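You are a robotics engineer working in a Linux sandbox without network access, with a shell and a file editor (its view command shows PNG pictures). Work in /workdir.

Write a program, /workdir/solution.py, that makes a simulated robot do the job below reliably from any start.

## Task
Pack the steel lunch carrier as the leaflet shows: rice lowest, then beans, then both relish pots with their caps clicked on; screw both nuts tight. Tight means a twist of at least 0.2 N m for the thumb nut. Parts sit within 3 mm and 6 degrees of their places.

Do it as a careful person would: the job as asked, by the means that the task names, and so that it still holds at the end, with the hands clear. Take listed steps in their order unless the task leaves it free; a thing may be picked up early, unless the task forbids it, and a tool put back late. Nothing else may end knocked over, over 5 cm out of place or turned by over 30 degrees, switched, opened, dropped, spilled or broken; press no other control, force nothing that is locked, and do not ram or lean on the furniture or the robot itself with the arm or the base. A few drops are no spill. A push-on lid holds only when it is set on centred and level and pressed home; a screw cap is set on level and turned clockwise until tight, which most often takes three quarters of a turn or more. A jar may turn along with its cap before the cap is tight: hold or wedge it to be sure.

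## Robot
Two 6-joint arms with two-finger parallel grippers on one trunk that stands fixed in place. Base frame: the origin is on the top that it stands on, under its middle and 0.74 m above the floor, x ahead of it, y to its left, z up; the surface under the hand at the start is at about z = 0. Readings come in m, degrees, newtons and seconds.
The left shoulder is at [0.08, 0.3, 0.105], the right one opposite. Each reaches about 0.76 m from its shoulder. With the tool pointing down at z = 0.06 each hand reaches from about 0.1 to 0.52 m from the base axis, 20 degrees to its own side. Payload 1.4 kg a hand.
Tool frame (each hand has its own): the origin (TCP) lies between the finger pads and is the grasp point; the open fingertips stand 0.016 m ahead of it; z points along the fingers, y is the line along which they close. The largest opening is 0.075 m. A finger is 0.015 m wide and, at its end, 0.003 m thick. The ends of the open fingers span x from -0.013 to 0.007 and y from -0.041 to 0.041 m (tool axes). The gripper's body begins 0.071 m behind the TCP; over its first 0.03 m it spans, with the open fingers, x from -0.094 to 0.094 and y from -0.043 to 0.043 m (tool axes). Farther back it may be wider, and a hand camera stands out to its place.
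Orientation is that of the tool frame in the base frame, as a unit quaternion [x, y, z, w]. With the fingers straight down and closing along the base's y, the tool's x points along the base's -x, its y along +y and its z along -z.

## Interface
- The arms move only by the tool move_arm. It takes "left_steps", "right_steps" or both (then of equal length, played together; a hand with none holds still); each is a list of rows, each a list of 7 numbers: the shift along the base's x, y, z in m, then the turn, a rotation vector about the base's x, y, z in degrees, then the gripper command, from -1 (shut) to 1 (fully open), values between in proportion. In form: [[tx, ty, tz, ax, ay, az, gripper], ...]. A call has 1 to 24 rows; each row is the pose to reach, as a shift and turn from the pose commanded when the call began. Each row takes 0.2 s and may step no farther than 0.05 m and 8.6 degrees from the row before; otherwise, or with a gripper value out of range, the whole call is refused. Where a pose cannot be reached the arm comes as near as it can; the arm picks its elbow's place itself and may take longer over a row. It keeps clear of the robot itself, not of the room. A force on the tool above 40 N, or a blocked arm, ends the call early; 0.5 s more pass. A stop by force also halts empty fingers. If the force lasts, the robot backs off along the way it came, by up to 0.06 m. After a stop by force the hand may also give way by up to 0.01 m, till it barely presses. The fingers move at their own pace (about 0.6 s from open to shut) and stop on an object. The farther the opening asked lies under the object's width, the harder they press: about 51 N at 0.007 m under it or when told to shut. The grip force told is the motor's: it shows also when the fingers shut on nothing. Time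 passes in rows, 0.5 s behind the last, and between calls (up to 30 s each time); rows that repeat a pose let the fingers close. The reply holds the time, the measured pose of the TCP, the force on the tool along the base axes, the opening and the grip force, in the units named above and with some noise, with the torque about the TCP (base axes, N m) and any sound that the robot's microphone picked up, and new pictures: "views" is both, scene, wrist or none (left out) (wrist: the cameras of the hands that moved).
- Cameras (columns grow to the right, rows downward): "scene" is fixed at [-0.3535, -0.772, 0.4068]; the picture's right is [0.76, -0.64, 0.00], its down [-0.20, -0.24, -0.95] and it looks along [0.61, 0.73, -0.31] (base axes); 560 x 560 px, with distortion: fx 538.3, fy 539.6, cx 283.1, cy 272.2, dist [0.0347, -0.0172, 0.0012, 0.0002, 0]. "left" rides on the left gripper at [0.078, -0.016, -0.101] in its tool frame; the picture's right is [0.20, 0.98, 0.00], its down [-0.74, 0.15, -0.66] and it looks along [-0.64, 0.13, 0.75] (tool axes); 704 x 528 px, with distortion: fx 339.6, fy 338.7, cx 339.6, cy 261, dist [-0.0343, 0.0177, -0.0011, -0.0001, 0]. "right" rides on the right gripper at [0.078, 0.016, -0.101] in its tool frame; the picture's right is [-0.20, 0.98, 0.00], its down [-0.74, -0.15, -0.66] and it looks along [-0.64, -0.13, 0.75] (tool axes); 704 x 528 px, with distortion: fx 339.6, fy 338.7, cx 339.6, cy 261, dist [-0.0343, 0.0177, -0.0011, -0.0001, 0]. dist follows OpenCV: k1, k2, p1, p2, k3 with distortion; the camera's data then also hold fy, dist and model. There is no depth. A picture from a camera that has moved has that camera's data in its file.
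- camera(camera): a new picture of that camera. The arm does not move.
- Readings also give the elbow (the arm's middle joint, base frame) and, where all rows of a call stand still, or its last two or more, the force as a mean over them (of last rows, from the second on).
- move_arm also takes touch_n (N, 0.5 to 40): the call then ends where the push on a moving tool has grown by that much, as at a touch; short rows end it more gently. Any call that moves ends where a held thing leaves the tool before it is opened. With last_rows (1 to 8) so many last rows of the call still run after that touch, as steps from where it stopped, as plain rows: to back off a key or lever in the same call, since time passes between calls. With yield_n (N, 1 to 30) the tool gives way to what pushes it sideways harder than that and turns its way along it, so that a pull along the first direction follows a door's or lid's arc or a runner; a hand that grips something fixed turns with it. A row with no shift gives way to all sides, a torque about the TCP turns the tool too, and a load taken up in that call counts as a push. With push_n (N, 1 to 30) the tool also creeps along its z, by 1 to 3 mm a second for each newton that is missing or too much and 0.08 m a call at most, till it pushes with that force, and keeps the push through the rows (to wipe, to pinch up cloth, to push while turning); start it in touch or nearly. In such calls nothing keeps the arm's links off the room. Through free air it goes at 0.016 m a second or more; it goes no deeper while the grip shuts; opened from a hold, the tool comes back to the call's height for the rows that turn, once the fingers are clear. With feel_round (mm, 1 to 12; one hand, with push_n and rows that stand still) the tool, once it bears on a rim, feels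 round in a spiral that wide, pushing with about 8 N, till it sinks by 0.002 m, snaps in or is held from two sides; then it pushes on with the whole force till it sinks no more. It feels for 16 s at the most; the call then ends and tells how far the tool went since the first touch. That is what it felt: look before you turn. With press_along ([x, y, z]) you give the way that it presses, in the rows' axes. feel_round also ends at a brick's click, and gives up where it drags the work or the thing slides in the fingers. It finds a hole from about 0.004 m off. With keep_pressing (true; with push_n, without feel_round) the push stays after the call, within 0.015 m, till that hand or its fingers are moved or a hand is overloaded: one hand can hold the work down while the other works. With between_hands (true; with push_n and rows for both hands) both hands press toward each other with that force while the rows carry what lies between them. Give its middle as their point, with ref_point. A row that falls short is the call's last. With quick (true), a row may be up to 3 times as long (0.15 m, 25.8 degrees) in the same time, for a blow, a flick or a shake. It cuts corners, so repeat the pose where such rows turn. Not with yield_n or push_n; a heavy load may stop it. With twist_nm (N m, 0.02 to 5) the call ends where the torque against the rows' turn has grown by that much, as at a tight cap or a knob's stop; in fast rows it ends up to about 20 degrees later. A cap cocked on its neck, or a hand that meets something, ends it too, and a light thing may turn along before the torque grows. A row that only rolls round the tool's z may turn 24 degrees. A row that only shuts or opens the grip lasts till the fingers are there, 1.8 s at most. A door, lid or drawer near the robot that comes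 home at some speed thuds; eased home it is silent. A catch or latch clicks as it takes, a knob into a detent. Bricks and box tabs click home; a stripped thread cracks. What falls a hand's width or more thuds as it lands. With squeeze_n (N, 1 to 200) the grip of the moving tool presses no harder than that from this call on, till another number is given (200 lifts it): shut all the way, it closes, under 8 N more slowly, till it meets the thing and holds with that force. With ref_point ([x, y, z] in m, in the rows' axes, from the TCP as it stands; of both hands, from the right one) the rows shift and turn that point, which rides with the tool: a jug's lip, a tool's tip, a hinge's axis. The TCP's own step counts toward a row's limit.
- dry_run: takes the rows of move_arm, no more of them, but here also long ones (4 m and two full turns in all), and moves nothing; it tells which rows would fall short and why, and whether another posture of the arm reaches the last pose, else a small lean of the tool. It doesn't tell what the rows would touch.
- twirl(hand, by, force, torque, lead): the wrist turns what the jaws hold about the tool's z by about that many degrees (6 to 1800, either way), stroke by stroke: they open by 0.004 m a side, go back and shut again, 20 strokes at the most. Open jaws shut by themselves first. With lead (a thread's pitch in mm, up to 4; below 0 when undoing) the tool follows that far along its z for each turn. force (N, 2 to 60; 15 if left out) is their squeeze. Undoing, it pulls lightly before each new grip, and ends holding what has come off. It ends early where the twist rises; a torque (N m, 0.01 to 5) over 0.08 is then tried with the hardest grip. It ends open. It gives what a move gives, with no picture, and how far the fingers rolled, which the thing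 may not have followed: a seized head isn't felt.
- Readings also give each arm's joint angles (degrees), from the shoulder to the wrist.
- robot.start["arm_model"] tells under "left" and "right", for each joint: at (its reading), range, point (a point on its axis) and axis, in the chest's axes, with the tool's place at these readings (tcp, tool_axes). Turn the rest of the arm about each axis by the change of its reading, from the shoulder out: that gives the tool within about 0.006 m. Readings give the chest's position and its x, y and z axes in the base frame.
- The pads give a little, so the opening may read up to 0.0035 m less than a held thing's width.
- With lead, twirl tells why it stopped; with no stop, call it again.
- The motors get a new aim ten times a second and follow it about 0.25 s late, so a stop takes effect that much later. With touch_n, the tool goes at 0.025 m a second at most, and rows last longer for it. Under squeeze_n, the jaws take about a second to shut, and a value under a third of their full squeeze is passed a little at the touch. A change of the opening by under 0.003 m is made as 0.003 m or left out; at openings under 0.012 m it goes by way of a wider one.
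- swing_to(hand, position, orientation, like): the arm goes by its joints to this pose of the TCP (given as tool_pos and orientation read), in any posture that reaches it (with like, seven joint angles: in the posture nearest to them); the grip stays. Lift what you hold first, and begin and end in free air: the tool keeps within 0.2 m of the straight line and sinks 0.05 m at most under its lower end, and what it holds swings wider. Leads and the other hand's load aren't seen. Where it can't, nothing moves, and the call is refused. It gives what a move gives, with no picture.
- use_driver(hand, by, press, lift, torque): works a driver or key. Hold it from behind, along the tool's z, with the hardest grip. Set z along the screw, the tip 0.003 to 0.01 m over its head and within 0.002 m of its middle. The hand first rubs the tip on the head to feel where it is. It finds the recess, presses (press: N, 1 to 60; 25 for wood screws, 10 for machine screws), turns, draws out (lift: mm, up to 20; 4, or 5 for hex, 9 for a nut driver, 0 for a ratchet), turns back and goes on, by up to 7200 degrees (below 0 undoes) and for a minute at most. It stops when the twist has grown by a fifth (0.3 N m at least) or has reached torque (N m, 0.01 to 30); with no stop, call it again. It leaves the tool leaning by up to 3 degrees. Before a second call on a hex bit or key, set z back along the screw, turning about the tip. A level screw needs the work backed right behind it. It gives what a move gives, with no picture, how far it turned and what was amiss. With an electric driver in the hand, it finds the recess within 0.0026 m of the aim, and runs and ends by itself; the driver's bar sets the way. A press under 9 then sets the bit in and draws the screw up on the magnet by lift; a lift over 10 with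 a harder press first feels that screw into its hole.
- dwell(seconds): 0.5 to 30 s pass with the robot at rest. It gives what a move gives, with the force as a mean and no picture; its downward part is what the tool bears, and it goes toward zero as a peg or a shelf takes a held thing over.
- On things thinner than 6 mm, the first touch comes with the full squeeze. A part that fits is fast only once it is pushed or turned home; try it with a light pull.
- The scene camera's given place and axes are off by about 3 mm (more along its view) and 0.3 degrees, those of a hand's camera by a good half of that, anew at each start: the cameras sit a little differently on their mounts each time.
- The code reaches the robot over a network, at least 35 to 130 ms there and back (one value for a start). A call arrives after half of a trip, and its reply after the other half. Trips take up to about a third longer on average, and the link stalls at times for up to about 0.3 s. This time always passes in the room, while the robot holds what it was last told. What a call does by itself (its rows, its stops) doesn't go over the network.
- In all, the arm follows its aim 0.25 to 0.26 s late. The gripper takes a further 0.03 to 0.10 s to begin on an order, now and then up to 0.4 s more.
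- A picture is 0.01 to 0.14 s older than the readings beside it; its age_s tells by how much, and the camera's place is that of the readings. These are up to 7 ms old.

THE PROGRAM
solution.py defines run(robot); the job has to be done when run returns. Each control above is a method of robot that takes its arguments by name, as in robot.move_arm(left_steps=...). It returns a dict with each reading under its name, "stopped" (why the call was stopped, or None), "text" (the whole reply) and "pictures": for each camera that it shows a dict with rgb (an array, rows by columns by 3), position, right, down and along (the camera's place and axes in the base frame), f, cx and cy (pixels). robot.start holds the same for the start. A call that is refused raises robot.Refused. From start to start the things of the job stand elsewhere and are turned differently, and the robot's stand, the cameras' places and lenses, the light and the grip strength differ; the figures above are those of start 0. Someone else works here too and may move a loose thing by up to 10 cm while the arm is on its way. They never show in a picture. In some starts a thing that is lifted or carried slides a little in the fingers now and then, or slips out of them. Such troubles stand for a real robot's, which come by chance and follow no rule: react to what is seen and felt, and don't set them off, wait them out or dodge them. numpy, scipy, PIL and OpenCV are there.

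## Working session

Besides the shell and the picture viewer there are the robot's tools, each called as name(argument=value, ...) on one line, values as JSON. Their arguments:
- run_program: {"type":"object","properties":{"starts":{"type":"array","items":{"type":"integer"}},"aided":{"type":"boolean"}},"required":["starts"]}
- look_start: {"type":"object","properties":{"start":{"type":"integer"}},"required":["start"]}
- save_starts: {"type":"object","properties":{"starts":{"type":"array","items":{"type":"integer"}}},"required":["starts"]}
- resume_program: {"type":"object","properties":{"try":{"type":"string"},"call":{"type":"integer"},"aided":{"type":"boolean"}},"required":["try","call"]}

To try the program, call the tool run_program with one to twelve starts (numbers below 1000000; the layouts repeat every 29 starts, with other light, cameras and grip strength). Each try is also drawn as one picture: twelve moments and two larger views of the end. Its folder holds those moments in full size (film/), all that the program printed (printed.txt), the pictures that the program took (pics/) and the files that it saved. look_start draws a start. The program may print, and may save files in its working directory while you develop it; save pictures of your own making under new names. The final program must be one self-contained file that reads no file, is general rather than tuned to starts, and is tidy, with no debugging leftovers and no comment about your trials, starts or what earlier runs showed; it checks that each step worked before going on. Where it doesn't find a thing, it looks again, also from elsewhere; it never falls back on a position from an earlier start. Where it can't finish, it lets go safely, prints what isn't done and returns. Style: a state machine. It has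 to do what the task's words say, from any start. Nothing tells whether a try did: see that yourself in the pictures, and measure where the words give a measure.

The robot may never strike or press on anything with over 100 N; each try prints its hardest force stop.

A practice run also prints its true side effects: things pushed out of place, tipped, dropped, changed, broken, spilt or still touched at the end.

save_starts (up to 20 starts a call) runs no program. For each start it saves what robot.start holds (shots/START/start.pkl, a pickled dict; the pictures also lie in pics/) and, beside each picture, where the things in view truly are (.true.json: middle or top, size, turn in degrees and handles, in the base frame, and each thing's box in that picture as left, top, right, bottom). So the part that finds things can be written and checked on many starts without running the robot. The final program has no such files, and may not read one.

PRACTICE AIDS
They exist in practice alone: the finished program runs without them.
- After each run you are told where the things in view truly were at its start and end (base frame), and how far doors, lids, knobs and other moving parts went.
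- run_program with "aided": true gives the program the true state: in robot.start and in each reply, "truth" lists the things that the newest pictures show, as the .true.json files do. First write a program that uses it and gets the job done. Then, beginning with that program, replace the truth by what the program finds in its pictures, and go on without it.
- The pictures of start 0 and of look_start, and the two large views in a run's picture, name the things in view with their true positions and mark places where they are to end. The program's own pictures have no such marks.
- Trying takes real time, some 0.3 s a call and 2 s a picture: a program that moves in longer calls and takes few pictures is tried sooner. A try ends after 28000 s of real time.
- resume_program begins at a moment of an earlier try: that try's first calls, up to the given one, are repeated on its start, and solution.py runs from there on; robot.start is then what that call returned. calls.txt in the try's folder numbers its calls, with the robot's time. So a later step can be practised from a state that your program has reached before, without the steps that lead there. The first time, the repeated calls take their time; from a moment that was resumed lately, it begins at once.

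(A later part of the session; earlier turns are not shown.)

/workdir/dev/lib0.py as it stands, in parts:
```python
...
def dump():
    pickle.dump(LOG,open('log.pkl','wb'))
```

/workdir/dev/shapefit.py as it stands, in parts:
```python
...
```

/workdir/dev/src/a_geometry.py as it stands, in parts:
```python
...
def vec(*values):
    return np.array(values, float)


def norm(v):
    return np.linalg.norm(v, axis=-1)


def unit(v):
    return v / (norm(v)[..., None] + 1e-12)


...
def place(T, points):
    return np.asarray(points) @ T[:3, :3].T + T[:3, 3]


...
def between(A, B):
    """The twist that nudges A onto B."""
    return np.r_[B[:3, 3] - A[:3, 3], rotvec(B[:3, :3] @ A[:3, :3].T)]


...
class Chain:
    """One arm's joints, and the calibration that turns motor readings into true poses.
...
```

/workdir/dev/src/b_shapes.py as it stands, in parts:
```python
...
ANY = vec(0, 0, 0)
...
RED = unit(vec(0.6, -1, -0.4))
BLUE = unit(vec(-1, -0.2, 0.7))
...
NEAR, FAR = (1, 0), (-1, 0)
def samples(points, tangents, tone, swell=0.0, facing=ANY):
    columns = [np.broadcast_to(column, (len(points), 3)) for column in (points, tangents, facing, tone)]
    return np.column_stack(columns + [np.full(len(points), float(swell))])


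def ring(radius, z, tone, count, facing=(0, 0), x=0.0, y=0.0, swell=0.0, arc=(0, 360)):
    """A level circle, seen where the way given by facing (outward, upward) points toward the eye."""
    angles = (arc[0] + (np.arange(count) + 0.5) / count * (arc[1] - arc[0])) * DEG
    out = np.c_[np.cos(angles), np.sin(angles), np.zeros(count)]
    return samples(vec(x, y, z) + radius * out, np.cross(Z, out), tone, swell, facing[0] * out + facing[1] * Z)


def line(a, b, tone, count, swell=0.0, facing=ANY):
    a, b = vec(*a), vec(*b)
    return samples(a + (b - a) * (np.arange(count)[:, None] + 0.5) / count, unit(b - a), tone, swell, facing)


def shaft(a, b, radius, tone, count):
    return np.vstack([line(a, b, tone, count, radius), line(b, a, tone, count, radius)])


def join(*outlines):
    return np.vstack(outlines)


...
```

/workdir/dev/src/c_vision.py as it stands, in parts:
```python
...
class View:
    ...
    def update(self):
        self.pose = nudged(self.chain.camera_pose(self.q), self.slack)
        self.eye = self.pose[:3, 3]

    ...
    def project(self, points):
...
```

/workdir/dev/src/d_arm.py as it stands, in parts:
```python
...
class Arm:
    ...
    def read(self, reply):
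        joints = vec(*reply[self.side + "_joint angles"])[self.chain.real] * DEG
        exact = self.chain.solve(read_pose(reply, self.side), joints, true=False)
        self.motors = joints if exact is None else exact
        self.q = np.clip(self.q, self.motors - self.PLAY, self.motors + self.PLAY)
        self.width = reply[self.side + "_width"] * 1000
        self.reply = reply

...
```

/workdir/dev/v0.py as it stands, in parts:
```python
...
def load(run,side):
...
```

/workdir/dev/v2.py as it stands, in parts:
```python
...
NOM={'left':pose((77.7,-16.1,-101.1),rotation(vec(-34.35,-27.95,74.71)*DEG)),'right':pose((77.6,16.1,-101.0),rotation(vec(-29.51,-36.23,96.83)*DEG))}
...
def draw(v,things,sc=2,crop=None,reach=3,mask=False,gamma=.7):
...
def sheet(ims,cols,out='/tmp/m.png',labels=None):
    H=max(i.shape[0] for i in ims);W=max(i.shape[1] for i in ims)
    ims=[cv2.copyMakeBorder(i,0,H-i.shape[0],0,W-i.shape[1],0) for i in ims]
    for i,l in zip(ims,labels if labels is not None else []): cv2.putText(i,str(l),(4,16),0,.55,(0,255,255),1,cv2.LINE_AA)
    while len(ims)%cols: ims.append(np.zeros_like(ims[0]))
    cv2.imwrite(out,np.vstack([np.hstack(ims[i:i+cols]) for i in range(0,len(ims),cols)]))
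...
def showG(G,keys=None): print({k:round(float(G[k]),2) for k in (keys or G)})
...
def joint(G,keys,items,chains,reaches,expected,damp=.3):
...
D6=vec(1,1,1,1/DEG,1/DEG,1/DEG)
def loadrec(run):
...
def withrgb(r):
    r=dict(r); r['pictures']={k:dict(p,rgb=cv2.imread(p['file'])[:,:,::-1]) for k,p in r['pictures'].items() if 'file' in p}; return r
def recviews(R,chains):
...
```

```bash
cd /workdir; cat dev/src/d_arm.py dev/rec.py dev/x1.py dev/v2.py
```

```text
# ---------------------------------------------------------------- moving an arm

class Trouble(Exception):
    """A step did not work."""


class Arm:
    """Moves a hand through true poses, making up for the joints' friction and sag."""

    DRAG = vec(0.16, 0.22, 0.17, 0.21, 0.18, 0.17) * DEG
    PLAY = vec(0.12, 0, 0, 0, 0, 0) * DEG
    OPEN = 75.0

    def __init__(self, robot, side):
        self.robot, self.side = robot, side
        self.chain = Chain(robot.start, side)
        self.q = self.chain.at
        self.read(robot.start)
        self.opening = self.OPEN
        self.sag = np.zeros(6)
        self.take_stand()

    def read(self, reply):
        joints = vec(*reply[self.side + "_joint angles"])[self.chain.real] * DEG
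        exact = self.chain.solve(read_pose(reply, self.side), joints, true=False)
        self.motors = joints if exact is None else exact
        self.q = np.clip(self.q, self.motors - self.PLAY, self.motors + self.PLAY)
        self.width = reply[self.side + "_width"] * 1000
        self.reply = reply

    def take_stand(self):
        self.command = self.chain.tool_pose(self.motors, true=False)
        self.aim, self.way = self.q, np.zeros(6)

    @property
    def pose(self):
        return self.chain.tool_pose(self.q)

    def plan(self, poses, q, step=30.0):
        """Joint angles along straight lines through the poses; None where one is out of reach."""
        path, start = [], self.chain.tool_pose(q)
        for goal in poses:
            twist = between(start, goal)
            count = int(max(norm(twist[:3]) / step, norm(twist[3:]) / (min(step, 28) / 4 * DEG))) + 1
            for i in range(1, count + 1):
                q = self.chain.solve(nudged(start, twist * i / count), q)
                if self.chain.margin(q) < 0.3:
                    return None
                path.append(q)
            start = goal
        return path

    def play(self, path, touching=False, **options):
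        """Play joint angles as rows; tells whether they all ran. In touch with something the sag is not learnt."""
        self.way = self.way * touching
        for first in range(0, len(path), 24):
            rows, origin = [], self.command
            for q in path[first:first + 24]:
                self.way = np.clip(self.way + (q - self.aim) / (0.1 * DEG), -1, 1)
                self.aim, commanded = q, q + self.sag + (self.DRAG + self.PLAY) * self.way
                self.command = self.chain.tool_pose(commanded, true=False)
                twist = between(origin, self.command)
                rows.append([*map(float, np.r_[twist[:3] / 1000, twist[3:] / DEG]), 2 * self.opening / self.OPEN - 1])
            self.read(self.robot.move_arm(**{self.side + "_steps": rows}, **options))
            if self.reply["stopped"] or any("out of reach" in key for key in self.reply):
                self.take_stand()
                return False
        if not touching:
            self.sag = np.clip(self.sag + 0.45 * (self.aim - self.q), -2 * DEG, 2 * DEG)
            self.aim = self.q
        return True

    def move(self, *poses, step=30.0, touching=False, **options):
        path = self.plan(poses, self.aim, step)
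        if path is None:
            raise Trouble(f"the {self.side} arm cannot reach there")
        return self.play(path + path[-1:], touching, **options)

    def look(self):
        self.read(self.robot.dwell(seconds=0.5))
        picture = self.robot.camera(camera=self.side)["pictures"][self.side]
        return View(picture, self.chain, self.q, self.width).hide_hand()


# ---- dev recorder
import pickle, time, os, sys
np.set_printoptions(precision=2,suppress=True,linewidth=220)
D6=vec(1,1,1,1/DEG,1/DEG,1/DEG)
FH=open('log.txt','w')
def say(*a): print(*[round(float(x),2) if isinstance(x,(float,np.floating)) else x for x in a],file=FH,flush=True)
def strip(d):
    d=dict(d); d['pictures']={k:{a:b for a,b in p.items() if a!='rgb'} for k,p in d.get('pictures',{}).items()}; return d
class Rec:
    def __init__(s,robot):
        s.r=robot; s.start=robot.start; s.Refused=robot.Refused; s.n=0; s.f=open('rec.pkl','wb'); pickle.dump(('start',{},strip(robot.start)),s.f); s.t0=time.time(); s.truth={}; s.last=robot.start; s.note(robot.start)
    def note(s,d):
        if d.get('truth'): s.truth=d['truth']
    def __getattr__(s,name):
        if name.startswith('__'): raise AttributeError(name)
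        def call(**kw):
            s.n+=1
            d=getattr(s.r,name)(**kw); pickle.dump((name,kw,strip(d)),s.f); s.f.flush(); s.note(d); s.last=d
            extra={k:v for k,v in d.items() if k not in ('text','pictures','truth','time_s','stopped','taken') and 'joints allow' not in k and not k.startswith(('left_','right_','chest'))}
            if extra or d.get('stopped'): say('  #',s.n,name,d.get('stopped'),extra)
            return d
        return call
def run(robot):
    r=Rec(robot); L,R=Arm(r,'left'),Arm(r,'right')
    def drag(A):
        q0=A.q.copy(); D=A.DRAG; A.DRAG=D*0; A.sag*=0; o=[]
        for s in (1,-1,1,-1):
            q=q0+s*DEG*vec(.8,.8,.8,.8,.8,.8); A.play([q,q],True); o.append((q-A.q)/DEG)
        o=np.array(o); say(A.side,'drag',(o[2]-o[1])/2,(o[2]-o[3])/2,'sag',(o[2]+o[3])/2); A.DRAG=D
    def sh(A,p,y,pt):
        try: A.move(hand_pose(p,y,pt)); say(A.side,p,between(hand_pose(p,y,pt),A.pose)*D6,A.q/DEG,A.sag/DEG); A.look()
        except Trouble as e: say(p,e)
    R.move(hand_pose((380,-290,190),0,15))
    for a in [((210,314,130),0,0),((230,230,100),-35,0),((230,400,100),35,5),((300,330,110),70,-10),((300,290,110),-70,15)]: sh(L,*a)
    drag(L)
    for a in [((250,110,150),-80,0),((340,60,190),-110,15),((200,40,200),-55,15),((240,-10,200),-90,25)]: sh(L,*a)
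    drag(L)
    G=L.pose
    for k in range(3):
        G=shifted(G,np.random.randn(3)*1.5)
        for i in range(4): L.move(G); say('fine',k,between(G,L.pose)*D6)
    L.move(hand_pose((260,200,180),-40,10))
    for a in [((270,-310,190),-10,15),((200,-290,130),0,0),((210,-370,90),-10,0),((220,-300,110),-60,10),((220,-270,130),50,0)]: sh(R,*a)
    drag(R)
    for a in [((220,-220,190),70,10),((310,-170,200),100,15),((170,-110,200),25,15)]: sh(R,*a)
    print(time.time()-r.t0,r.n,R.reply['time_s'])
# offline: load the sources, plus drawing helpers
import pickle,os,sys,glob,json,time
for _f in ('a_geometry','b_shapes','c_vision'): exec(compile(open(f'/workdir/dev/src/{_f}.py').read(),_f,'exec'))
np.set_printoptions(precision=2,suppress=True,linewidth=220)
NOM={'left':pose((77.7,-16.1,-101.1),rotation(vec(-34.35,-27.95,74.71)*DEG)),'right':pose((77.6,16.1,-101.0),rotation(vec(-29.51,-36.23,96.83)*DEG))}
def mkview(d,side,chain,hide=True):
    q=chain.solve(read_pose(d,side),np.array(d[side+'_joint angles'])[chain.real]*DEG,False)
    v=View(d['pictures'][side],chain,q,d[side+'_width']*1000); v.rgb=d['pictures'][side]['rgb']; v.d=d
    return v.hide_hand() if hide else v
def draw(v,things,sc=2,crop=None,reach=3,mask=False,gamma=.7):
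    im=(255*np.clip(v.image[:,:,::-1]*.8,0,1)**gamma).astype(np.uint8)
    if mask: im[v.clear==0]=im[v.clear==0]*[1,.7,.7]
    im=cv2.resize(im,None,fx=sc,fy=sc,interpolation=cv2.INTER_CUBIC); U=[]
    for t in things:
        P,off,n,w=v.measure(t.outline,t.pose,reach); uv=v.project(P); U.append(uv)
        for u,o,ww in zip(uv,off,w):
            cv2.circle(im,tuple(((u+.5)*sc*16-8).astype(int)),18,(0,255,0) if ww>.5 and abs(o)<.7 else (0,255,255) if ww>.3 and abs(o)<1.5 else (255,0,255),-1,cv2.LINE_AA,4)
    if crop and len(np.vstack(U)):
        c=(np.median(np.vstack(U),0)*sc).astype(int); im=cv2.getRectSubPix(im,(crop,crop),(float(c[0]),float(c[1])))
    return im[::-1,::-1].copy()
def sheet(ims,cols,out='/tmp/m.png',labels=None):
    H=max(i.shape[0] for i in ims);W=max(i.shape[1] for i in ims)
    ims=[cv2.copyMakeBorder(i,0,H-i.shape[0],0,W-i.shape[1],0) for i in ims]
    for i,l in zip(ims,labels if labels is not None else []): cv2.putText(i,str(l),(4,16),0,.55,(0,255,255),1,cv2.LINE_AA)
    while len(ims)%cols: ims.append(np.zeros_like(ims[0]))
    cv2.imwrite(out,np.vstack([np.hstack(ims[i:i+cols]) for i in range(0,len(ims),cols)]))
def shots():
    for s in sorted(map(int,os.listdir('/workdir/shots'))):
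        f=f'/workdir/shots/{s}/start.pkl'
        if os.path.exists(f): yield s,pickle.load(open(f,'rb'))
def fit_params(G,keys,items,reach=2.5,damp=1.,free=None):
    """items: list of (view,thing,builder(G,view)->outline). One Gauss-Newton step on shape parameters, things' twists marginalised."""
    K=len(keys); th=list(dict.fromkeys(t for _,t,_ in items)); N=K+6*len(th)
    H=np.diag(np.concatenate([np.full(K,damp)]+[t.spread**-2. for t in th])); g=np.zeros(N); R=[]
    for v,t,b in items:
        t.outline=b(G,v); off,w,J=edge_terms(v,t,reach)
        if not len(off): continue
        _,uv,n,seen=v.trace(t.outline,t.pose)
        Jk=np.stack([((v.trace(b({**G,k:G[k]+.01},v),t.pose)[1]-uv)*n).sum(1)[seen]/.01 for k in keys],1)
        Jf=np.c_[Jk,J[:,:6]]; ix=np.r_[np.arange(K),K+6*th.index(t)+np.arange(6)]; w=w/(1+(off/(reach/3))**2)**2
        H[np.ix_(ix,ix)]+=(Jf.T*w)@Jf; g[ix]+=(Jf.T*w)@off; R.append(off[w>0])
    x=np.linalg.solve(H,g)
    for i,k in enumerate(keys): G[k]+=x[i]
    for i,t in enumerate(th): t.pose=nudged(t.pose,x[K+6*i:K+6*i+6])
    for v,t,b in items: t.outline=b(G,v)
    return np.median(abs(np.concatenate(R)))
def showG(G,keys=None): print({k:round(float(G[k]),2) for k in (keys or G)})
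def mkchain(st,side):
    c=Chain(st,side); m0=c.mount; find_mount(mkview(st,side,c,False)); return c
def joint(G,keys,items,chains,reaches,expected,damp=.3):
    views=list(dict.fromkeys(v for v,_,_ in items)); things=list(dict.fromkeys(t for _,t,_ in items))
    owners=views+things+list(chains)+['G']; spreads=[VIEW_SLACK]*len(views)+[t.spread for t in things]+[c.SPREAD for c in chains]+[np.full(len(keys),1/damp)]
    ends=np.cumsum([len(s) for s in spreads]); slots={o:np.arange(e-len(s),e) for o,s,e in zip(owners,spreads,ends)}; st=np.concatenate(spreads)**-2.
    for reach in reaches:
        strain=np.concatenate([v.slack for v in views]+[between(expected.setdefault(t,t.pose),t.pose) for t in things]+[c.calibration for c in chains]+[np.zeros(len(keys))])
        var={}
        for b in set(b for _,_,b in items):
            o=b(G); var[b]=(o,[(i,p) for i,p in ((i,b({**G,k:G[k]+.01})) for i,k in enumerate(keys)) if p.shape==o.shape and abs(p-o).max()>0])
        terms=[]
        for v,t,b in items:
            t.outline=var[b][0]; off,w,J=edge_terms(v,t,reach)
            if not len(off): continue
            _,uv,n,seen=v.trace(t.outline,t.pose); Jk=np.zeros((len(off),len(keys)))
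            for i,p in var[b][1]: Jk[:,i]=((v.trace(p,t.pose)[1]-uv)*n).sum(1)[seen]/.01
            ix=np.r_[slots[t],slots[v]]
            if v.chain in chains: J=np.c_[J,J[:,6:]@v.chain.camera_jacobian(v.q)]; ix=np.r_[ix,slots[v.chain]]
            terms.append((off,w,np.c_[J,Jk],np.r_[ix,slots['G']]))
        x=np.zeros(len(strain))
        for sc in reach*vec(1,.5,.25,.2):
            H,g=np.diag(st),-st*strain
            for off,w,J,ix in terms:
                W=J.T*w/(1+((off-J@x[ix])/sc)**2)**2; H[np.ix_(ix,ix)]+=W@J; g[ix]+=W@off
            x=np.linalg.solve(H,g)
        for c in chains: c.calibration=c.calibration+x[slots[c]]
        for t in things: t.pose=nudged(t.pose,x[slots[t]])
        for v in views: v.slack=v.slack+x[slots[v]]; v.update()
        for i,k in enumerate(keys): G[k]+=x[slots['G']][i]
    for v,t,b in items: t.outline=b(G)
    return np.median(abs(np.concatenate([o[w>0] for o,w,_,_ in terms])))
D6=vec(1,1,1,1/DEG,1/DEG,1/DEG)
def loadrec(run):
    d=glob.glob(f'/workdir/runs/{run}*')[0]; out=[]; f=open(d+'/rec.pkl','rb')
    try:
        while True: out.append(pickle.load(f))
    except EOFError: pass
    files=sorted(glob.glob(d+'/pics/*.png'),key=lambda p:int(os.path.basename(p).split('_')[0])); by={}
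    for p in files: by.setdefault(os.path.basename(p)[:-4].split('_')[1],[]).append(p)
    for n,kw,r in out:
        for k,p in r['pictures'].items():
            if by.get(k): p['file']=by[k].pop(0)
    return out
def withrgb(r):
    r=dict(r); r['pictures']={k:dict(p,rgb=cv2.imread(p['file'])[:,:,::-1]) for k,p in r['pictures'].items() if 'file' in p}; return r
def recviews(R,chains):
    out=[]; last=None; Q={k:c.at for k,c in chains.items()}; PLAY=vec(.12,0,0,0,0,0)*DEG
    for i,(n,kw,r) in enumerate(R):
        if 'left_tool_pos' in r:
            last=r
            for k,c in chains.items():
                m=c.solve(read_pose(r,k),np.array(r[k+'_joint angles'])[c.real]*DEG,False); Q[k]=np.clip(Q[k],m-PLAY,m+PLAY)
        for side in r['pictures']:
            if side in chains:
                d=withrgb(r); v=View(d['pictures'][side],chains[side],Q[side],last[side+'_width']*1000).hide_hand(); v.rgb=d['pictures'][side]['rgb']; v.side=side; v.n=i; v.d=last; out.append(v)
    return out
```

```bash
cd /workdir; cat dev/shapefit.py; cat dev/x2.py; cat dev/mont.py; ls start0/pics runs/008_start0 ; python3 -c "
import json
d=json.load(open('shots/0/pics/000_scene.true.json'))
print(json.dumps(d)[:2500])"
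```

```text
exec(open('/workdir/dev/v2.py').read())
G=dict(pr=19,pdr=13.85,pdz=24.3,psz=17.35,pnr=16,pnz=23.4,cr=19,ctr=18.9,ctz=8.5,nr=12.7,nbr=13.2,nh=3,bl=75,bw=10,bt=5,bh=3.6,bx=64,gr=6.8,gz=39,
 fl=80,fw=70,fc=20,ft=5,fy=14,sx=30,sy=72,sz=45,sr=8.2,sh=5.2,rx=64,rr=3,
 ti=47.8,tiz=45,tr=49.2,tz=44.4,tb=1.2,ex=64,ez=39,er=8,eh=3.6,wr=50,z1=7,z2=18.5,lr=52.2,lz=11.6,li=44.4,liz=11.6,kr=8,kz=11.5,ox=22,oz=2,orr=20.5)
pot=lambda G: join(ring(G['pdr'],G['pdz'],RED,36),ring(G['pr'],0,WHITE,36,NEAR),shaft((0,0,0),(0,0,17),G['pr'],WHITE,5),ring(G['pr'],G['psz'],WHITE,36,(1,.4)),ring(G['pnr'],G['pnz'],WHITE,36,(-1,-.4)))
cap=lambda G: join(ring(G['cr'],0,ORANGE,40,NEAR),ring(G['ctr'],G['ctz'],ORANGE,40,FAR),shaft((0,0,0),(0,0,9),G['cr'],ORANGE,3))
nut=lambda G: join(drum(12.7,0,16,BLACK,36),ring(G['nbr'],16,BRIGHT,36,NEAR),ring(G['nh'],16,-BRIGHT,14))
bar=lambda G: join(plate(75,G['bw'],0,(0,0,G['bt']),STEEL,5.3),*[ring(G['bh'],G['bt'],-STEEL,14,x=s*G['bx']) for s in(-1,1)],shaft((-18,0,G['gz']),(18,0,G['gz']),G['gr'],BLACK,8))
frame=lambda G: join(plate(G['fl'],G['fw'],G['fc'],(0,G['fy'],G['ft']),ANY,6.1),*[join(drum(G['sr'],G['ft'],G['sz'],t,16,s*G['sx'],G['sy']),ring(G['sh'],G['sz'],-BRIGHT,14,x=s*G['sx'],y=G['sy']),shaft((s*G['rx'],0,6),(s*G['rx'],0,166),G['rr'],ANY,30)) for s,t in((-1,RED),(1,BLUE))])
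def tinf(tone,seats=0):
    return lambda G: join(ring(G['tr'],G['tz'],STEEL,80,swell=G['tb']),ring(G['ti'],G['tiz'],ANY,80,(1,0)),*[join(ring(G['er'],G['ez'],STEEL,16,x=s*G['ex'],arc=(-140,140) if s>0 else (40,320)),ring(G['eh'],G['ez'],-BRIGHT,14,x=s*G['ex'])) for s in(-1,1)],
      ring(G['wr'],G['z1'],tone,40,NEAR),ring(G['wr'],G['z2'],-tone,40,NEAR))
rice,bean,rel=tinf(unit(vec(1,.3,-1))),tinf(RED),tinf(unit(vec(-.3,-1,.7)))
lid=lambda G: join(ring(G['lr'],G['lz'],STEEL,80),ring(G['li'],G['liz'],ANY,60),ring(G['kr'],G['kz'],-BRIGHT,20,FAR),shaft((0,0,4),(0,0,10),G['kr'],-BRIGHT,3),ring(G['kr'],G['oz'],-BRIGHT,20,NEAR))
B={'relish pot':pot,'relish pot cap':cap,'thumb nut':nut,'carrying bar':bar,'lunch carrier frame':frame,'rice tin':rice,'bean tin':bean,'relish tin':rel,'dished tin lid':lid}
items=[];chains=[];VV={};TT={};ex={}
for s in (0,3,7,12):
    R=loadrec(f'008_start{s}'); st=withrgb(R[0][2]); C={k:mkchain(st,k) for k in NOM}; V=recviews(R,C); seen={}
    for n,kw,r in R:
        for t in r.get('truth',[]):
            if t['name'] in B: seen[t['name'],tuple(np.round(t['centre'],2))]=t
    T=[]
    for t in seen.values():
        b=B[t['name']]; P=upright(vec(*t['centre'][:2],t['foot_top_z'][0])*1000,t['yaw'])
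        if b is frame: P=P@pose((0,-14,0))
        T.append((Thing(b(G),P,vec(.35,.35,.03,1e-4,1e-4,.3*DEG)*(vec(3,3,1,1,1,1) if b is frame else 1)),b))
    it=[(v,t,b) for v in V for t,b in T if norm(t.at-v.eye)<400 and (b is frame or (t.at[1]>0)==(v.side=='left')) and v.trace(t.outline,t.pose)[3].sum()>15]
    # coarse start from searched positions
    for side,kinds in (('left',(lid,)),('right',(cap,))):
        c=C[side]; vs=[v for v in V if v.side==side][0 if side=='left' else 2]
        best=max(((np.mean([match([vs],t.outline[::2],t.pose,sh[None],4)[0] for t,b in T if b in kinds]),tuple(sh)) for sh in np.array([(x,y,0.) for x in range(-24,25,3) for y in range(-24,25,3)])))
        c.calibration[6:9]=-np.array(best[1])
        for v in V: v.update()
        old={t:t.pose for t,b in T}
        for sub,rs in (([(v,t) for v,t,b in it if v is vs and b in kinds],(12,8,6,4)),([(v,t) for v,t,b in it if v.side==side and b in (lid,cap,pot,nut)],(25,20,15,12,10,8,6,4))):
            adjust(sub,rs,[c])
            for t,b in T: t.pose=old[t]
            for v in V: v.update()
    print(s,joint(G,['rr'],it,list(C.values()),(12,10,8,6,5,4),ex,100))
    items+=it; chains+=list(C.values()); VV[s]=V; TT[s]=T
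keys=[k for k in G if k not in('fl','nr','bl','ox','orr')]
print(joint(G,['z1','z2'],items,chains,(10,8,6),ex))
print(joint(G,keys,items,chains,(4,3,3,2,2,2,2),ex)); showG(G)
for c in chains: print(c.calibration[:6]/DEG,c.calibration[6:9],c.calibration[9:12]/DEG,c.calibration[12:]*D6)
print(np.array([v.slack*D6 for V in VV.values() for v in V]).std(0))
for s in TT: print(s,[round(support([v for v,u,_ in items if u is t],t),2) for t,b in TT[s]])
ims=[]
for s,i,b,P in ((0,3,bean,(64,0,40)),(0,3,bean,(-50,0,40)),(12,4,rel,(-64,0,30)),(12,4,rel,(0,0,10)),(3,6,lid,(0,0,10)),(3,5,rice,(64,0,30)),(3,2,rice,(-64,0,30)),(0,12,nut,(0,0,10))):
    v=VV[s][i]; t=min((t for t,k in TT[s] if k is b),key=lambda t:norm(t.at-v.eye)); u=v.project(place(t.pose,P)); im=draw(v,[t],4)[::-1,::-1].copy()
    ims.append(cv2.getRectSubPix(im,(450,450),(float(u[0]*4),float(u[1]*4)))[::-1,::-1].copy())
sheet(ims,4)
def run(robot):
    r=Rec(robot); L=Arm(r,'left')
    L.move(hand_pose((250,200,150),-60,10)); L.move(hand_pose((230,90,190),-90,25))
    P0=read_pose(r.last,'left'); acc=np.zeros(3)
    def mv(rows,**kw):
        nonlocal acc
        d=r.move_arm(left_steps=[[*[float(x)/1000 for x in p],0,0,0,1] for p in rows],**kw); acc=acc+rows[-1]
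        e=between(P0,read_pose(d,'left'))*D6; e[:3]-=acc; return e
    u=vec(1,1,-1)
    def rep(s,m,n=12,**kw):
        mv([-acc/2,-acc]); mv([u*4])
        E=np.array([mv([u*s*k for k in range(1,m+1)],**kw) for i in range(n)])
        say(s,m,'sd',E.std(0),'dsd',np.diff(E,axis=0).std(0)[:3]); say('   x',E[:,0]); say('   z',E[:,2])
    for s,m in ((.03,1),(.1,1),(.3,1),(1,1),(3,1),(.01,24),(.03,24),(.1,12),(.3,6)): rep(s,m)
import sys,cv2,numpy as np,os
# mont.py out cols scale [rot] files...
out,cols,sc=sys.argv[1],int(sys.argv[2]),float(sys.argv[3]); fs=sys.argv[4:]
rot=fs[0]=='rot'; fs=fs[rot:]
ims=[]
for f in fs:
    im=cv2.imread(f)
    if rot: im=im[::-1,::-1].copy()
    im=cv2.resize(im,None,fx=sc,fy=sc,interpolation=cv2.INTER_CUBIC if sc>1 else cv2.INTER_AREA)
    cv2.putText(im,os.path.basename(f)[:-4],(4,16),0,.55,(0,255,255),1,cv2.LINE_AA); ims.append(im)
H=max(i.shape[0] for i in ims);W=max(i.shape[1] for i in ims)
ims=[cv2.copyMakeBorder(i,0,H-i.shape[0],0,W-i.shape[1],0) for i in ims]
while len(ims)%cols: ims.append(np.zeros_like(ims[0]))
cv2.imwrite(out,np.vstack([np.hstack(ims[i:i+cols]) for i in range(0,len(ims),cols)]))
runs/008_start0:
calls.txt
film
film.png
log.txt
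pics
printed.txt
rec.pkl
solution.py

start0/pics:
000_left.json
000_left.png
000_right.json
000_right.png
000_scene.json
000_scene.png
{"time_s": 0.0, "things": [{"name": "lunch carrier frame", "centre": [0.213, -0.079, 0.084], "size": [0.16, 0.141, 0.168], "yaw": -82.0, "tilt": 0, "foot_top_z": [0.0, 0.168], "box": [220, 237, 299, 351]}, {"name": "rice tin", "centre": [0.205, 0.314, 0.031], "size": [0.144, 0.1, 0.046], "yaw": 0.0, "tilt": 0, "foot_top_z": [0.008, 0.054], "box": [136, 251, 190, 283]}, {"name": "dished tin lid", "centre": [0.363, 0.444, 0.015], "size": [0.104, 0.104, 0.013], "yaw": 180.0, "tilt": 0, "foot_top_z": [0.008, 0.021], "box": [173, 242, 212, 257]}, {"name": "bean tin", "centre": [0.205, 0.184, 0.031], "size": [0.144, 0.1, 0.046], "yaw": 0.0, "tilt": 0, "foot_top_z": [0.008, 0.054], "box": [161, 263, 221, 298]}, {"name": "dished tin lid", "centre": [0.363, 0.314, 0.015], "size": [0.104, 0.104, 0.013], "yaw": 180.0, "tilt": 0, "foot_top_z": [0.008, 0.021], "box": [199, 252, 240, 268]}, {"name": "relish tin", "centre": [0.205, 0.444, 0.031], "size": [0.144, 0.1, 0.046], "yaw": 0.0, "tilt": 0, "foot_top_z": [0.008, 0.054], "box": [131, 240, 164, 264]}, {"name": "dished tin lid", "centre": [0.363, 0.184, 0.015], "size": [0.104, 0.104, 0.013], "yaw": 180.0, "tilt": 0, "foot_top_z": [0.008, 0.021], "box": [229, 264, 274, 282]}, {"name": "relish pot", "centre": [0.154, -0.249, 0.02], "size": [0.038, 0.038, 0.024], "yaw": -178.0, "tilt": 0, "foot_top_z": [0.008, 0.033], "box": [323, 366, 328, 379]}, {"name": "relish pot", "centre": [0.156, -0.317, 0.02], "size": [0.038, 0.038, 0.024], "yaw": -178.0, "tilt": 0, "foot_top_z": [0.008, 0.033], "box": [336, 371, 363, 399]}, {"name": "carrying bar", "centre": [0.286, -0.29, 0.032], "size": [0.15, 0.02, 0.047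], "yaw": -88.0, "tilt": 0, "foot_top_z": [0.008, 0.055], "box": [353, 328, 437, 378]}, {"name": "red lunch spoon", "centre": [0.318, -0.379, 0.078], "size": [0.03, 0.01, 0.141], "yaw": -88.0, "tilt": 0, "foot_top_z": [0.008, 0.149], "box": [451, 285, 470, 357]}, {"name": "blue lunch fork", "centre": [0.32, -0.429, 0.077], "size": [0.022, 0.01, 0.138], "yaw": -88.0, "tilt": 0, "foot_top_z": [0.008, 0.146], "box": [482, 294, 504, 369]}, {"name": "relish pot cap", "centre": [0.222, -0.247, 0.013], "size": [0.038, 0.038, 0.01], "yaw": -178.0, "tilt": 0, "foot_top_z": [0.008, 0.018], "box": [334, 350, 357, 366]}, {"name": "thumb nut", "centre": [0.16, -0.424, 0.016], "size": [0.027, 0.027, 0.016], "yaw": -178.0, "tilt": 0, "foot_top_z": [0.008, 0.024], "box": [402, 408, 424, 429]}, {"name": "relish pot cap", "centre": [0.224, -0
```

View /workdir/start0/pics/000_scene.png

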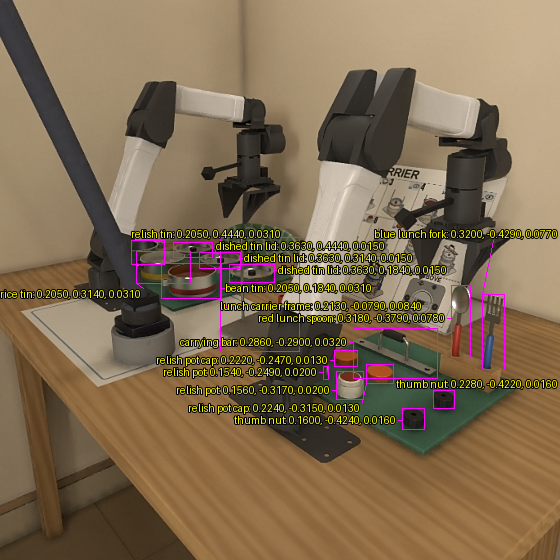

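```bash
cd /workdir; ls runs/008_start3/pics | grep png; python3 dev/mont.py /tmp/m.png 4 0.6 rot $(ls runs/008_start3/pics/*_left.png runs/008_start3/pics/*_right.png | head -20)
```

```text
000_left.png
000_right.png
000_scene.png
004_left.png
008_left.png
012_left.png
015_left.png
019_left.png
027_left.png
031_left.png
034_left.png
058_right.png
062_right.png
065_right.png
069_right.png
073_right.png
081_right.png
085_right.png
```

View /tmp/m.png

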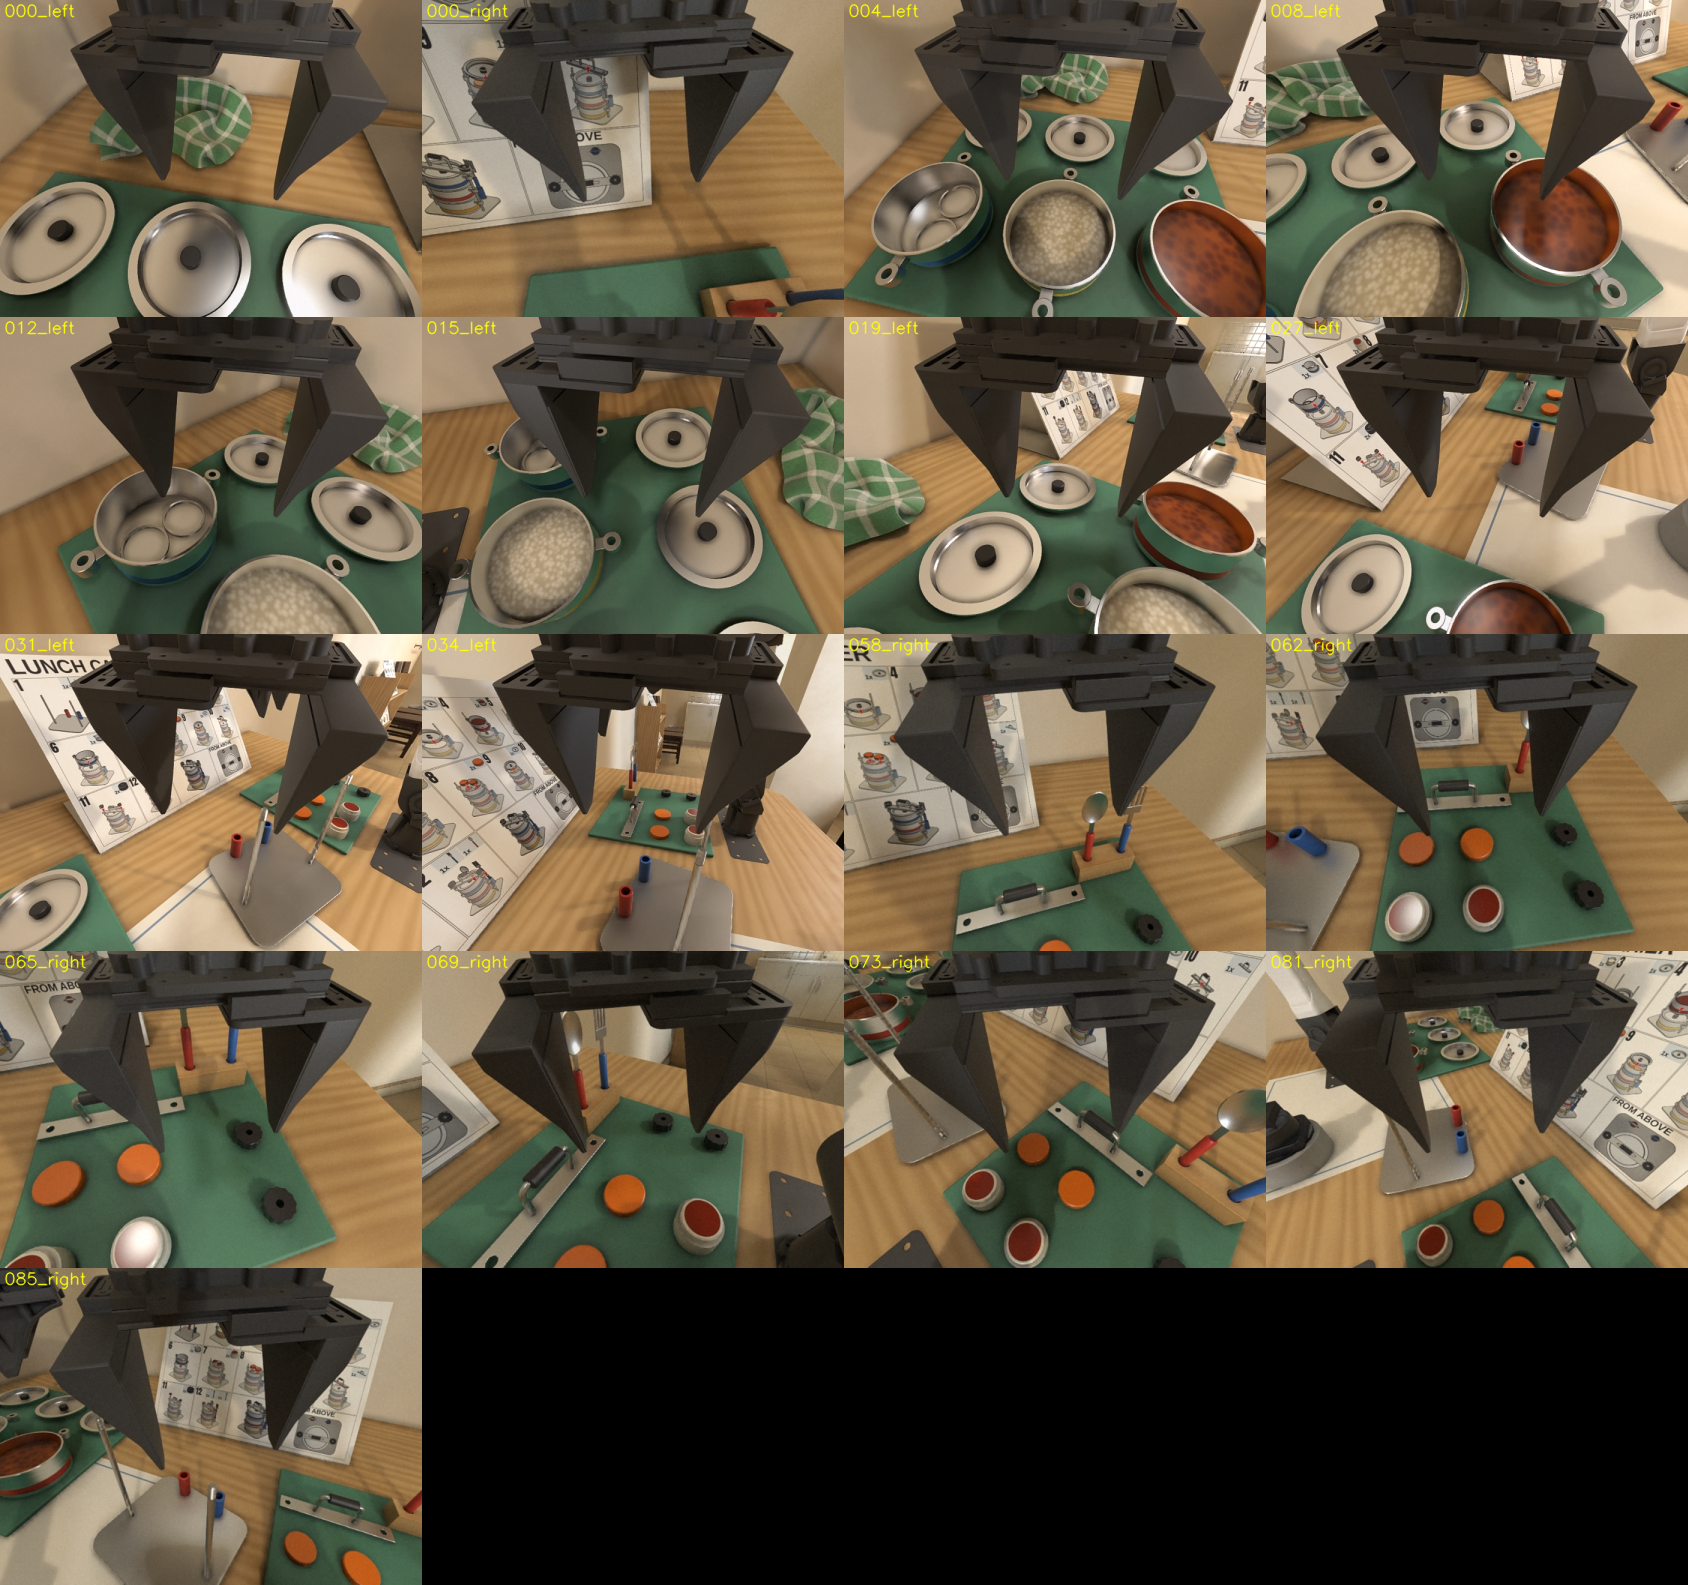

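```bash
cd /workdir; ls runs/007_start9/pics | grep png | tr '\n' ' '; cat > /tmp/a.py <<'E'
exec(open('/workdir/dev/v2.py').read())
ims=[]
for s,i in ((3,10),(3,12),(3,13),(3,14),(0,10),(0,13),(12,10),(7,10)):
    R=loadrec(f'008_start{s}'); st=withrgb(R[0][2]); C={k:Chain(st,k) for k in NOM}; V=recviews(R,C); v=V[i]
    t=[t for n,kw,r in R for t in r.get('truth',[]) if 'spoon' in t['name']][0]
    u=v.project(vec(*t['centre'])*1000+vec(0,-20,0))
    im=cv2.resize(v.rgb[:,:,::-1],None,fx=2,fy=2,interpolation=cv2.INTER_CUBIC)
    ims.append(cv2.getRectSubPix(im,(420,460),(float(np.clip(u[0]*2,210,1200)),float(u[1]*2)))[::-1,::-1].copy())
sheet(ims,4)
E
python3 /tmp/a.py
```

```text
000_left.png 000_right.png 000_scene.png 032_left.png 035_left.png 037_left.png 039_left.png 042_left.png 044_left.png 046_left.png 050_right.png 053_right.png 055_right.png 057_right.png 060_right.png 062_right.png 064_right.png 068_right.png 071_right.png 073_right.png 075_right.png 078_right.png 080_right.png 082_right.png 085_right.png 087_right.png 090_right.png 092_right.png 095_right.png 097_right.png 100_right.png 102_right.png 104_right.png 107_right.png 109_right.png 111_right.png 114_right.png 116_right.png 118_right.png 121_right.png 123_right.png 125_right.png 128_right.png 130_right.png 132_right.png 134_right.png 137_right.png 141_left.png 144_left.png 146_left.png 148_left.png 150_left.png 153_left.png 155_left.png 157_left.png 
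```

View /tmp/m.png

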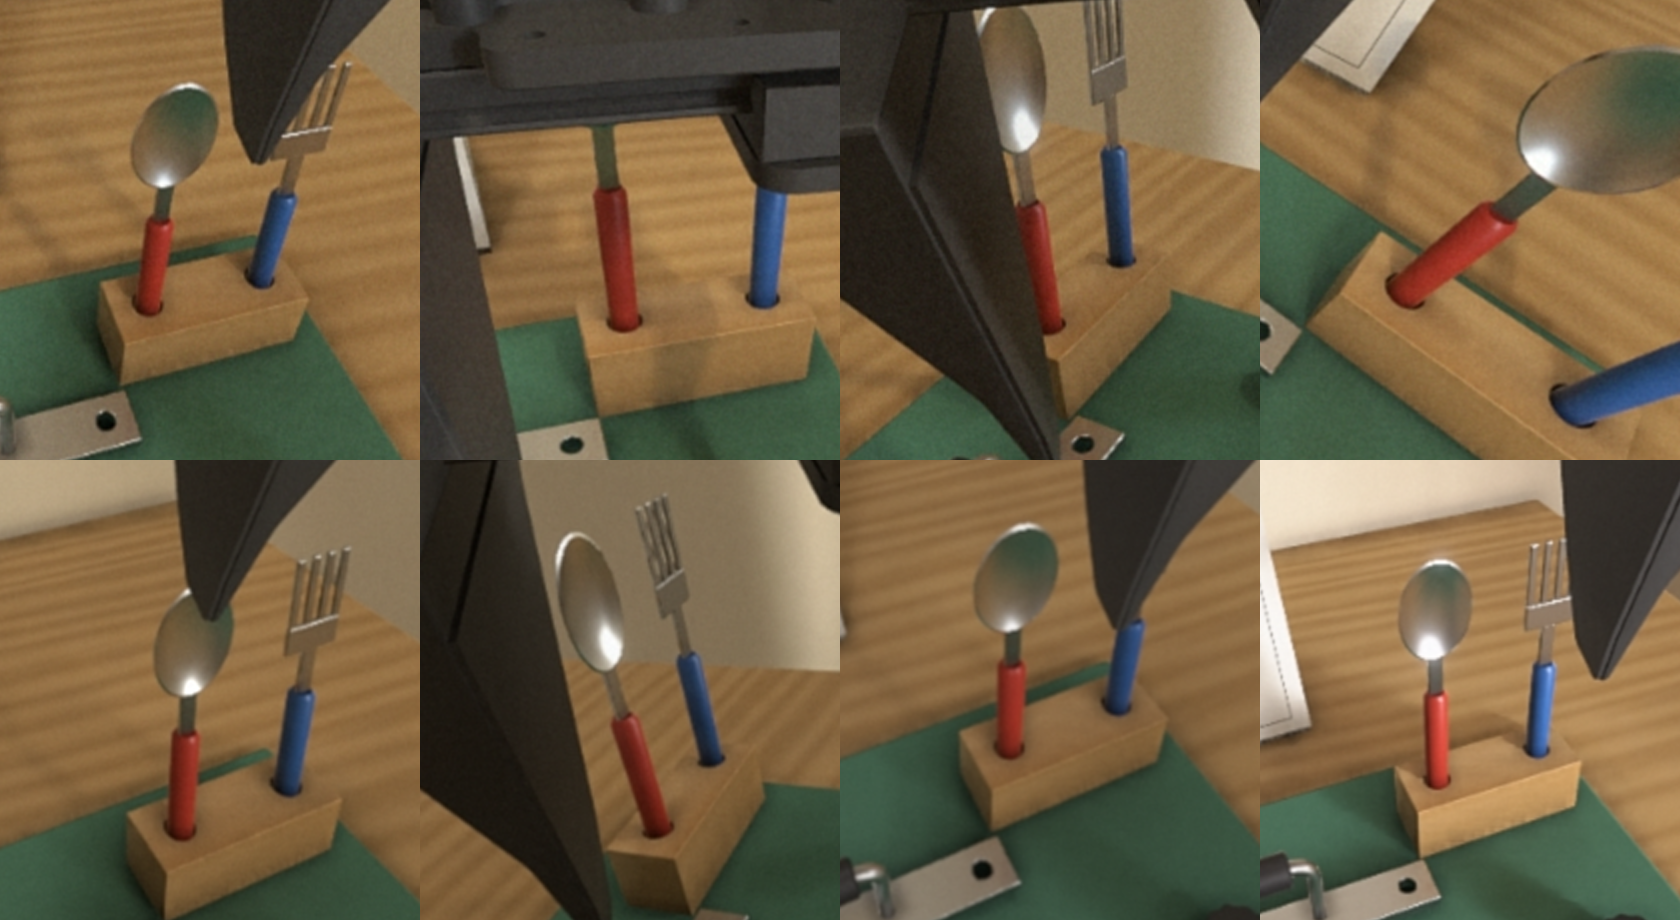

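```bash
cd /workdir/dev; cat > /tmp/a.py <<'E'
exec(open('/workdir/dev/v2.py').read())
src=open('/workdir/dev/shapefit.py').read().split('\n')
exec('\n'.join(src[1:12]))
G.update(tr=48.4,tz=44.25,tb=1.9,ti=48.1,tiz=45,ez=38.9,er=7.85,eh=3.66,wr=50.2,z1=7,z2=18.7,lr=52.13,lz=11.9,li=44.4,liz=11.9,kr=8.9,kz=10.4,oz=.8,pdr=13.8,pdz=24.5,psz=17.6,pnr=16.3,cr=18.9,ctz=8.7,nbr=13.16,nh=2.9,bw=10.1,bt=5.1,bh=3.58,gr=6.6,gz=39.4,fw=70.5,fc=20.7,ft=5.1,fy=14.1,sy=71.8,sz=45.4,sr=8.06,sh=5.16,rr=2.92)
G.update(hr=5,ht=75,nw=3,sbz=118,sbh=23,sbw=15,fwid=11,f0=96,f1=108,ftop=138,sex=22,sez=4,ser=21,ses=1)
def oval(a,b,z,n):
    t=(np.arange(n)+.5)/n*2*np.pi
    return samples(np.c_[a*np.cos(t),0*t,z+b*np.sin(t)],unit(np.c_[-a*np.sin(t),0*t,b*np.cos(t)]),ANY)
handle=lambda G,t: join(shaft((0,0,32),(0,0,72),G['hr'],t,14),ring(G['hr']-.5,G['ht'],t,10,FAR),*[line((s*G['nw'],0,78),(s*G['nw'],0,94),ANY,5) for s in(-1,1)])
spoon=lambda G: join(handle(G,RED),oval(G['sbw'],G['sbh'],G['sbz'],32))
fork=lambda G: join(handle(G,BLUE),*[line((s*G['fwid'],0,98),(s*G['fwid'],0,135),ANY,10) for s in(-1,1)],*[line((s*4,0,G['f0']),(s*10,0,G['f0']),ANY,3) for s in(-1,1)],line((-10,0,G['f1']),(10,0,G['f1']),ANY,6))
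rel0=rel
rel=lambda G: join(rel0(G),*[ring(G['ser'],G['sez'],ANY,30,x=s*G['sex'],swell=k*G['ses']) for s in(-1,1) for k in (1,-1)])
B={'relish pot':pot,'relish pot cap':cap,'thumb nut':nut,'carrying bar':bar,'lunch carrier frame':frame,'rice tin':rice,'bean tin':bean,'relish tin':rel,'dished tin lid':lid,'red lunch spoon':spoon,'blue lunch fork':fork}
exec('\n'.join(src[13:39]))
pickle.dump([(c.calibration,c.mount) for c in chains],open('/tmp/cal.pkl','wb'))
it=[i for i in items if i[2] in(spoon,fork)]
for v,t,b in it: t.spread=vec(1,1,.1,.02,.02,.03)
for ks,rs in ((['ht','sbz','sbh','f0','f1'],(8,6,5,4)),(['hr','ht','nw','sbz','sbh','sbw','fwid','f0','f1'],(4,3,2,2))): print(joint(G,ks,items,chains,rs,ex)); showG(G,ks)
ims=[]
for s,i,b,P in ((3,10,spoon,(0,0,80)),(3,14,spoon,(0,0,80)),(0,10,fork,(0,0,80)),(0,13,fork,(0,0,80)),(12,4,rel,(0,0,5)),(3,4,rel,(0,0,5)),(0,2,rel,(0,0,5)),(3,2,rel,(0,0,5))):
    v=VV[s][i]; t=min((t for t,k in TT[s] if k is b),key=lambda t:norm(t.at-v.eye)); u=v.project(place(t.pose,P)); sc=2.5 if b is not rel else 3; im=draw(v,[t],sc)[::-1,::-1].copy()
    ims.append(cv2.getRectSubPix(im,(420,450),(float(u[0]*sc),float(u[1]*sc)))[::-1,::-1].copy()); print(between(ex[t],t.pose)*D6)
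sheet(ims,4)
E
sed -n '11,15p;37,41p' shapefit.py | cut -c1-70; time python3 /tmp/a.py
```

```text
    return lambda G: join(ring(G['tr'],G['tz'],STEEL,80,swell=G['tb'])
      ring(G['wr'],G['z1'],tone,40,NEAR),ring(G['wr'],G['z2'],-tone,40
rice,bean,rel=tinf(unit(vec(1,.3,-1))),tinf(RED),tinf(unit(vec(-.3,-1,
lid=lambda G: join(ring(G['lr'],G['lz'],STEEL,80),ring(G['li'],G['liz'
B={'relish pot':pot,'relish pot cap':cap,'thumb nut':nut,'carrying bar
            for t,b in T: t.pose=old[t]
            for v in V: v.update()
    print(s,joint(G,['rr'],it,list(C.values()),(12,10,8,6,5,4),ex,100)
    items+=it; chains+=list(C.values()); VV[s]=V; TT[s]=T
keys=[k for k in G if k not in('fl','nr','bl','ox','orr')]Traceback (most recent call last):
  File "/tmp/a.py", line 12, in <module>
    rel0=rel
         ^^^
NameError: name 'rel' is not defined

real	0m0.312s
user	0m0.475s
sys	0m0.040s
```

```bash
cd /workdir/dev; sed -i 's/src\[1:12\]/src[1:14]/; s/src\[13:39\]/src[15:40]/' /tmp/a.py; time python3 /tmp/a.py
```

```text
0 0.17169918852757088
3 0.17212254901311588
7 0.1740909866669651
12 0.21336339689212858
0.18265354216036622
{'ht': 77.55, 'sbz': 117.76, 'sbh': 20.89, 'f0': 98.21, 'f1': 108.51}
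0.16541504695846607
{'hr': 4.82, 'ht': 78.02, 'nw': 3.22, 'sbz': 117.62, 'sbh': 20.89, 'sbw': 15.11, 'fwid': 11.26, 'f0': 98.26, 'f1': 108.41}
[ 0.77 -0.11 -0.01  0.01 -0.49  0.1 ]
[ 0.77 -0.11 -0.01  0.01 -0.49  0.1 ]
[ 0.   -0.42 -0.   -0.16  0.29 -0.43]
[ 0.   -0.42 -0.   -0.16  0.29 -0.43]
[ 0.01 -0.06  0.    0.    0.   -0.08]
[-0.1   0.08  0.    0.   -0.   -0.02]
[-0.14  0.08  0.    0.   -0.   -0.03]
[-0.1   0.08  0.    0.   -0.   -0.02]
real	0m13.498s
user	0m13.380s
sys	0m0.319s
```

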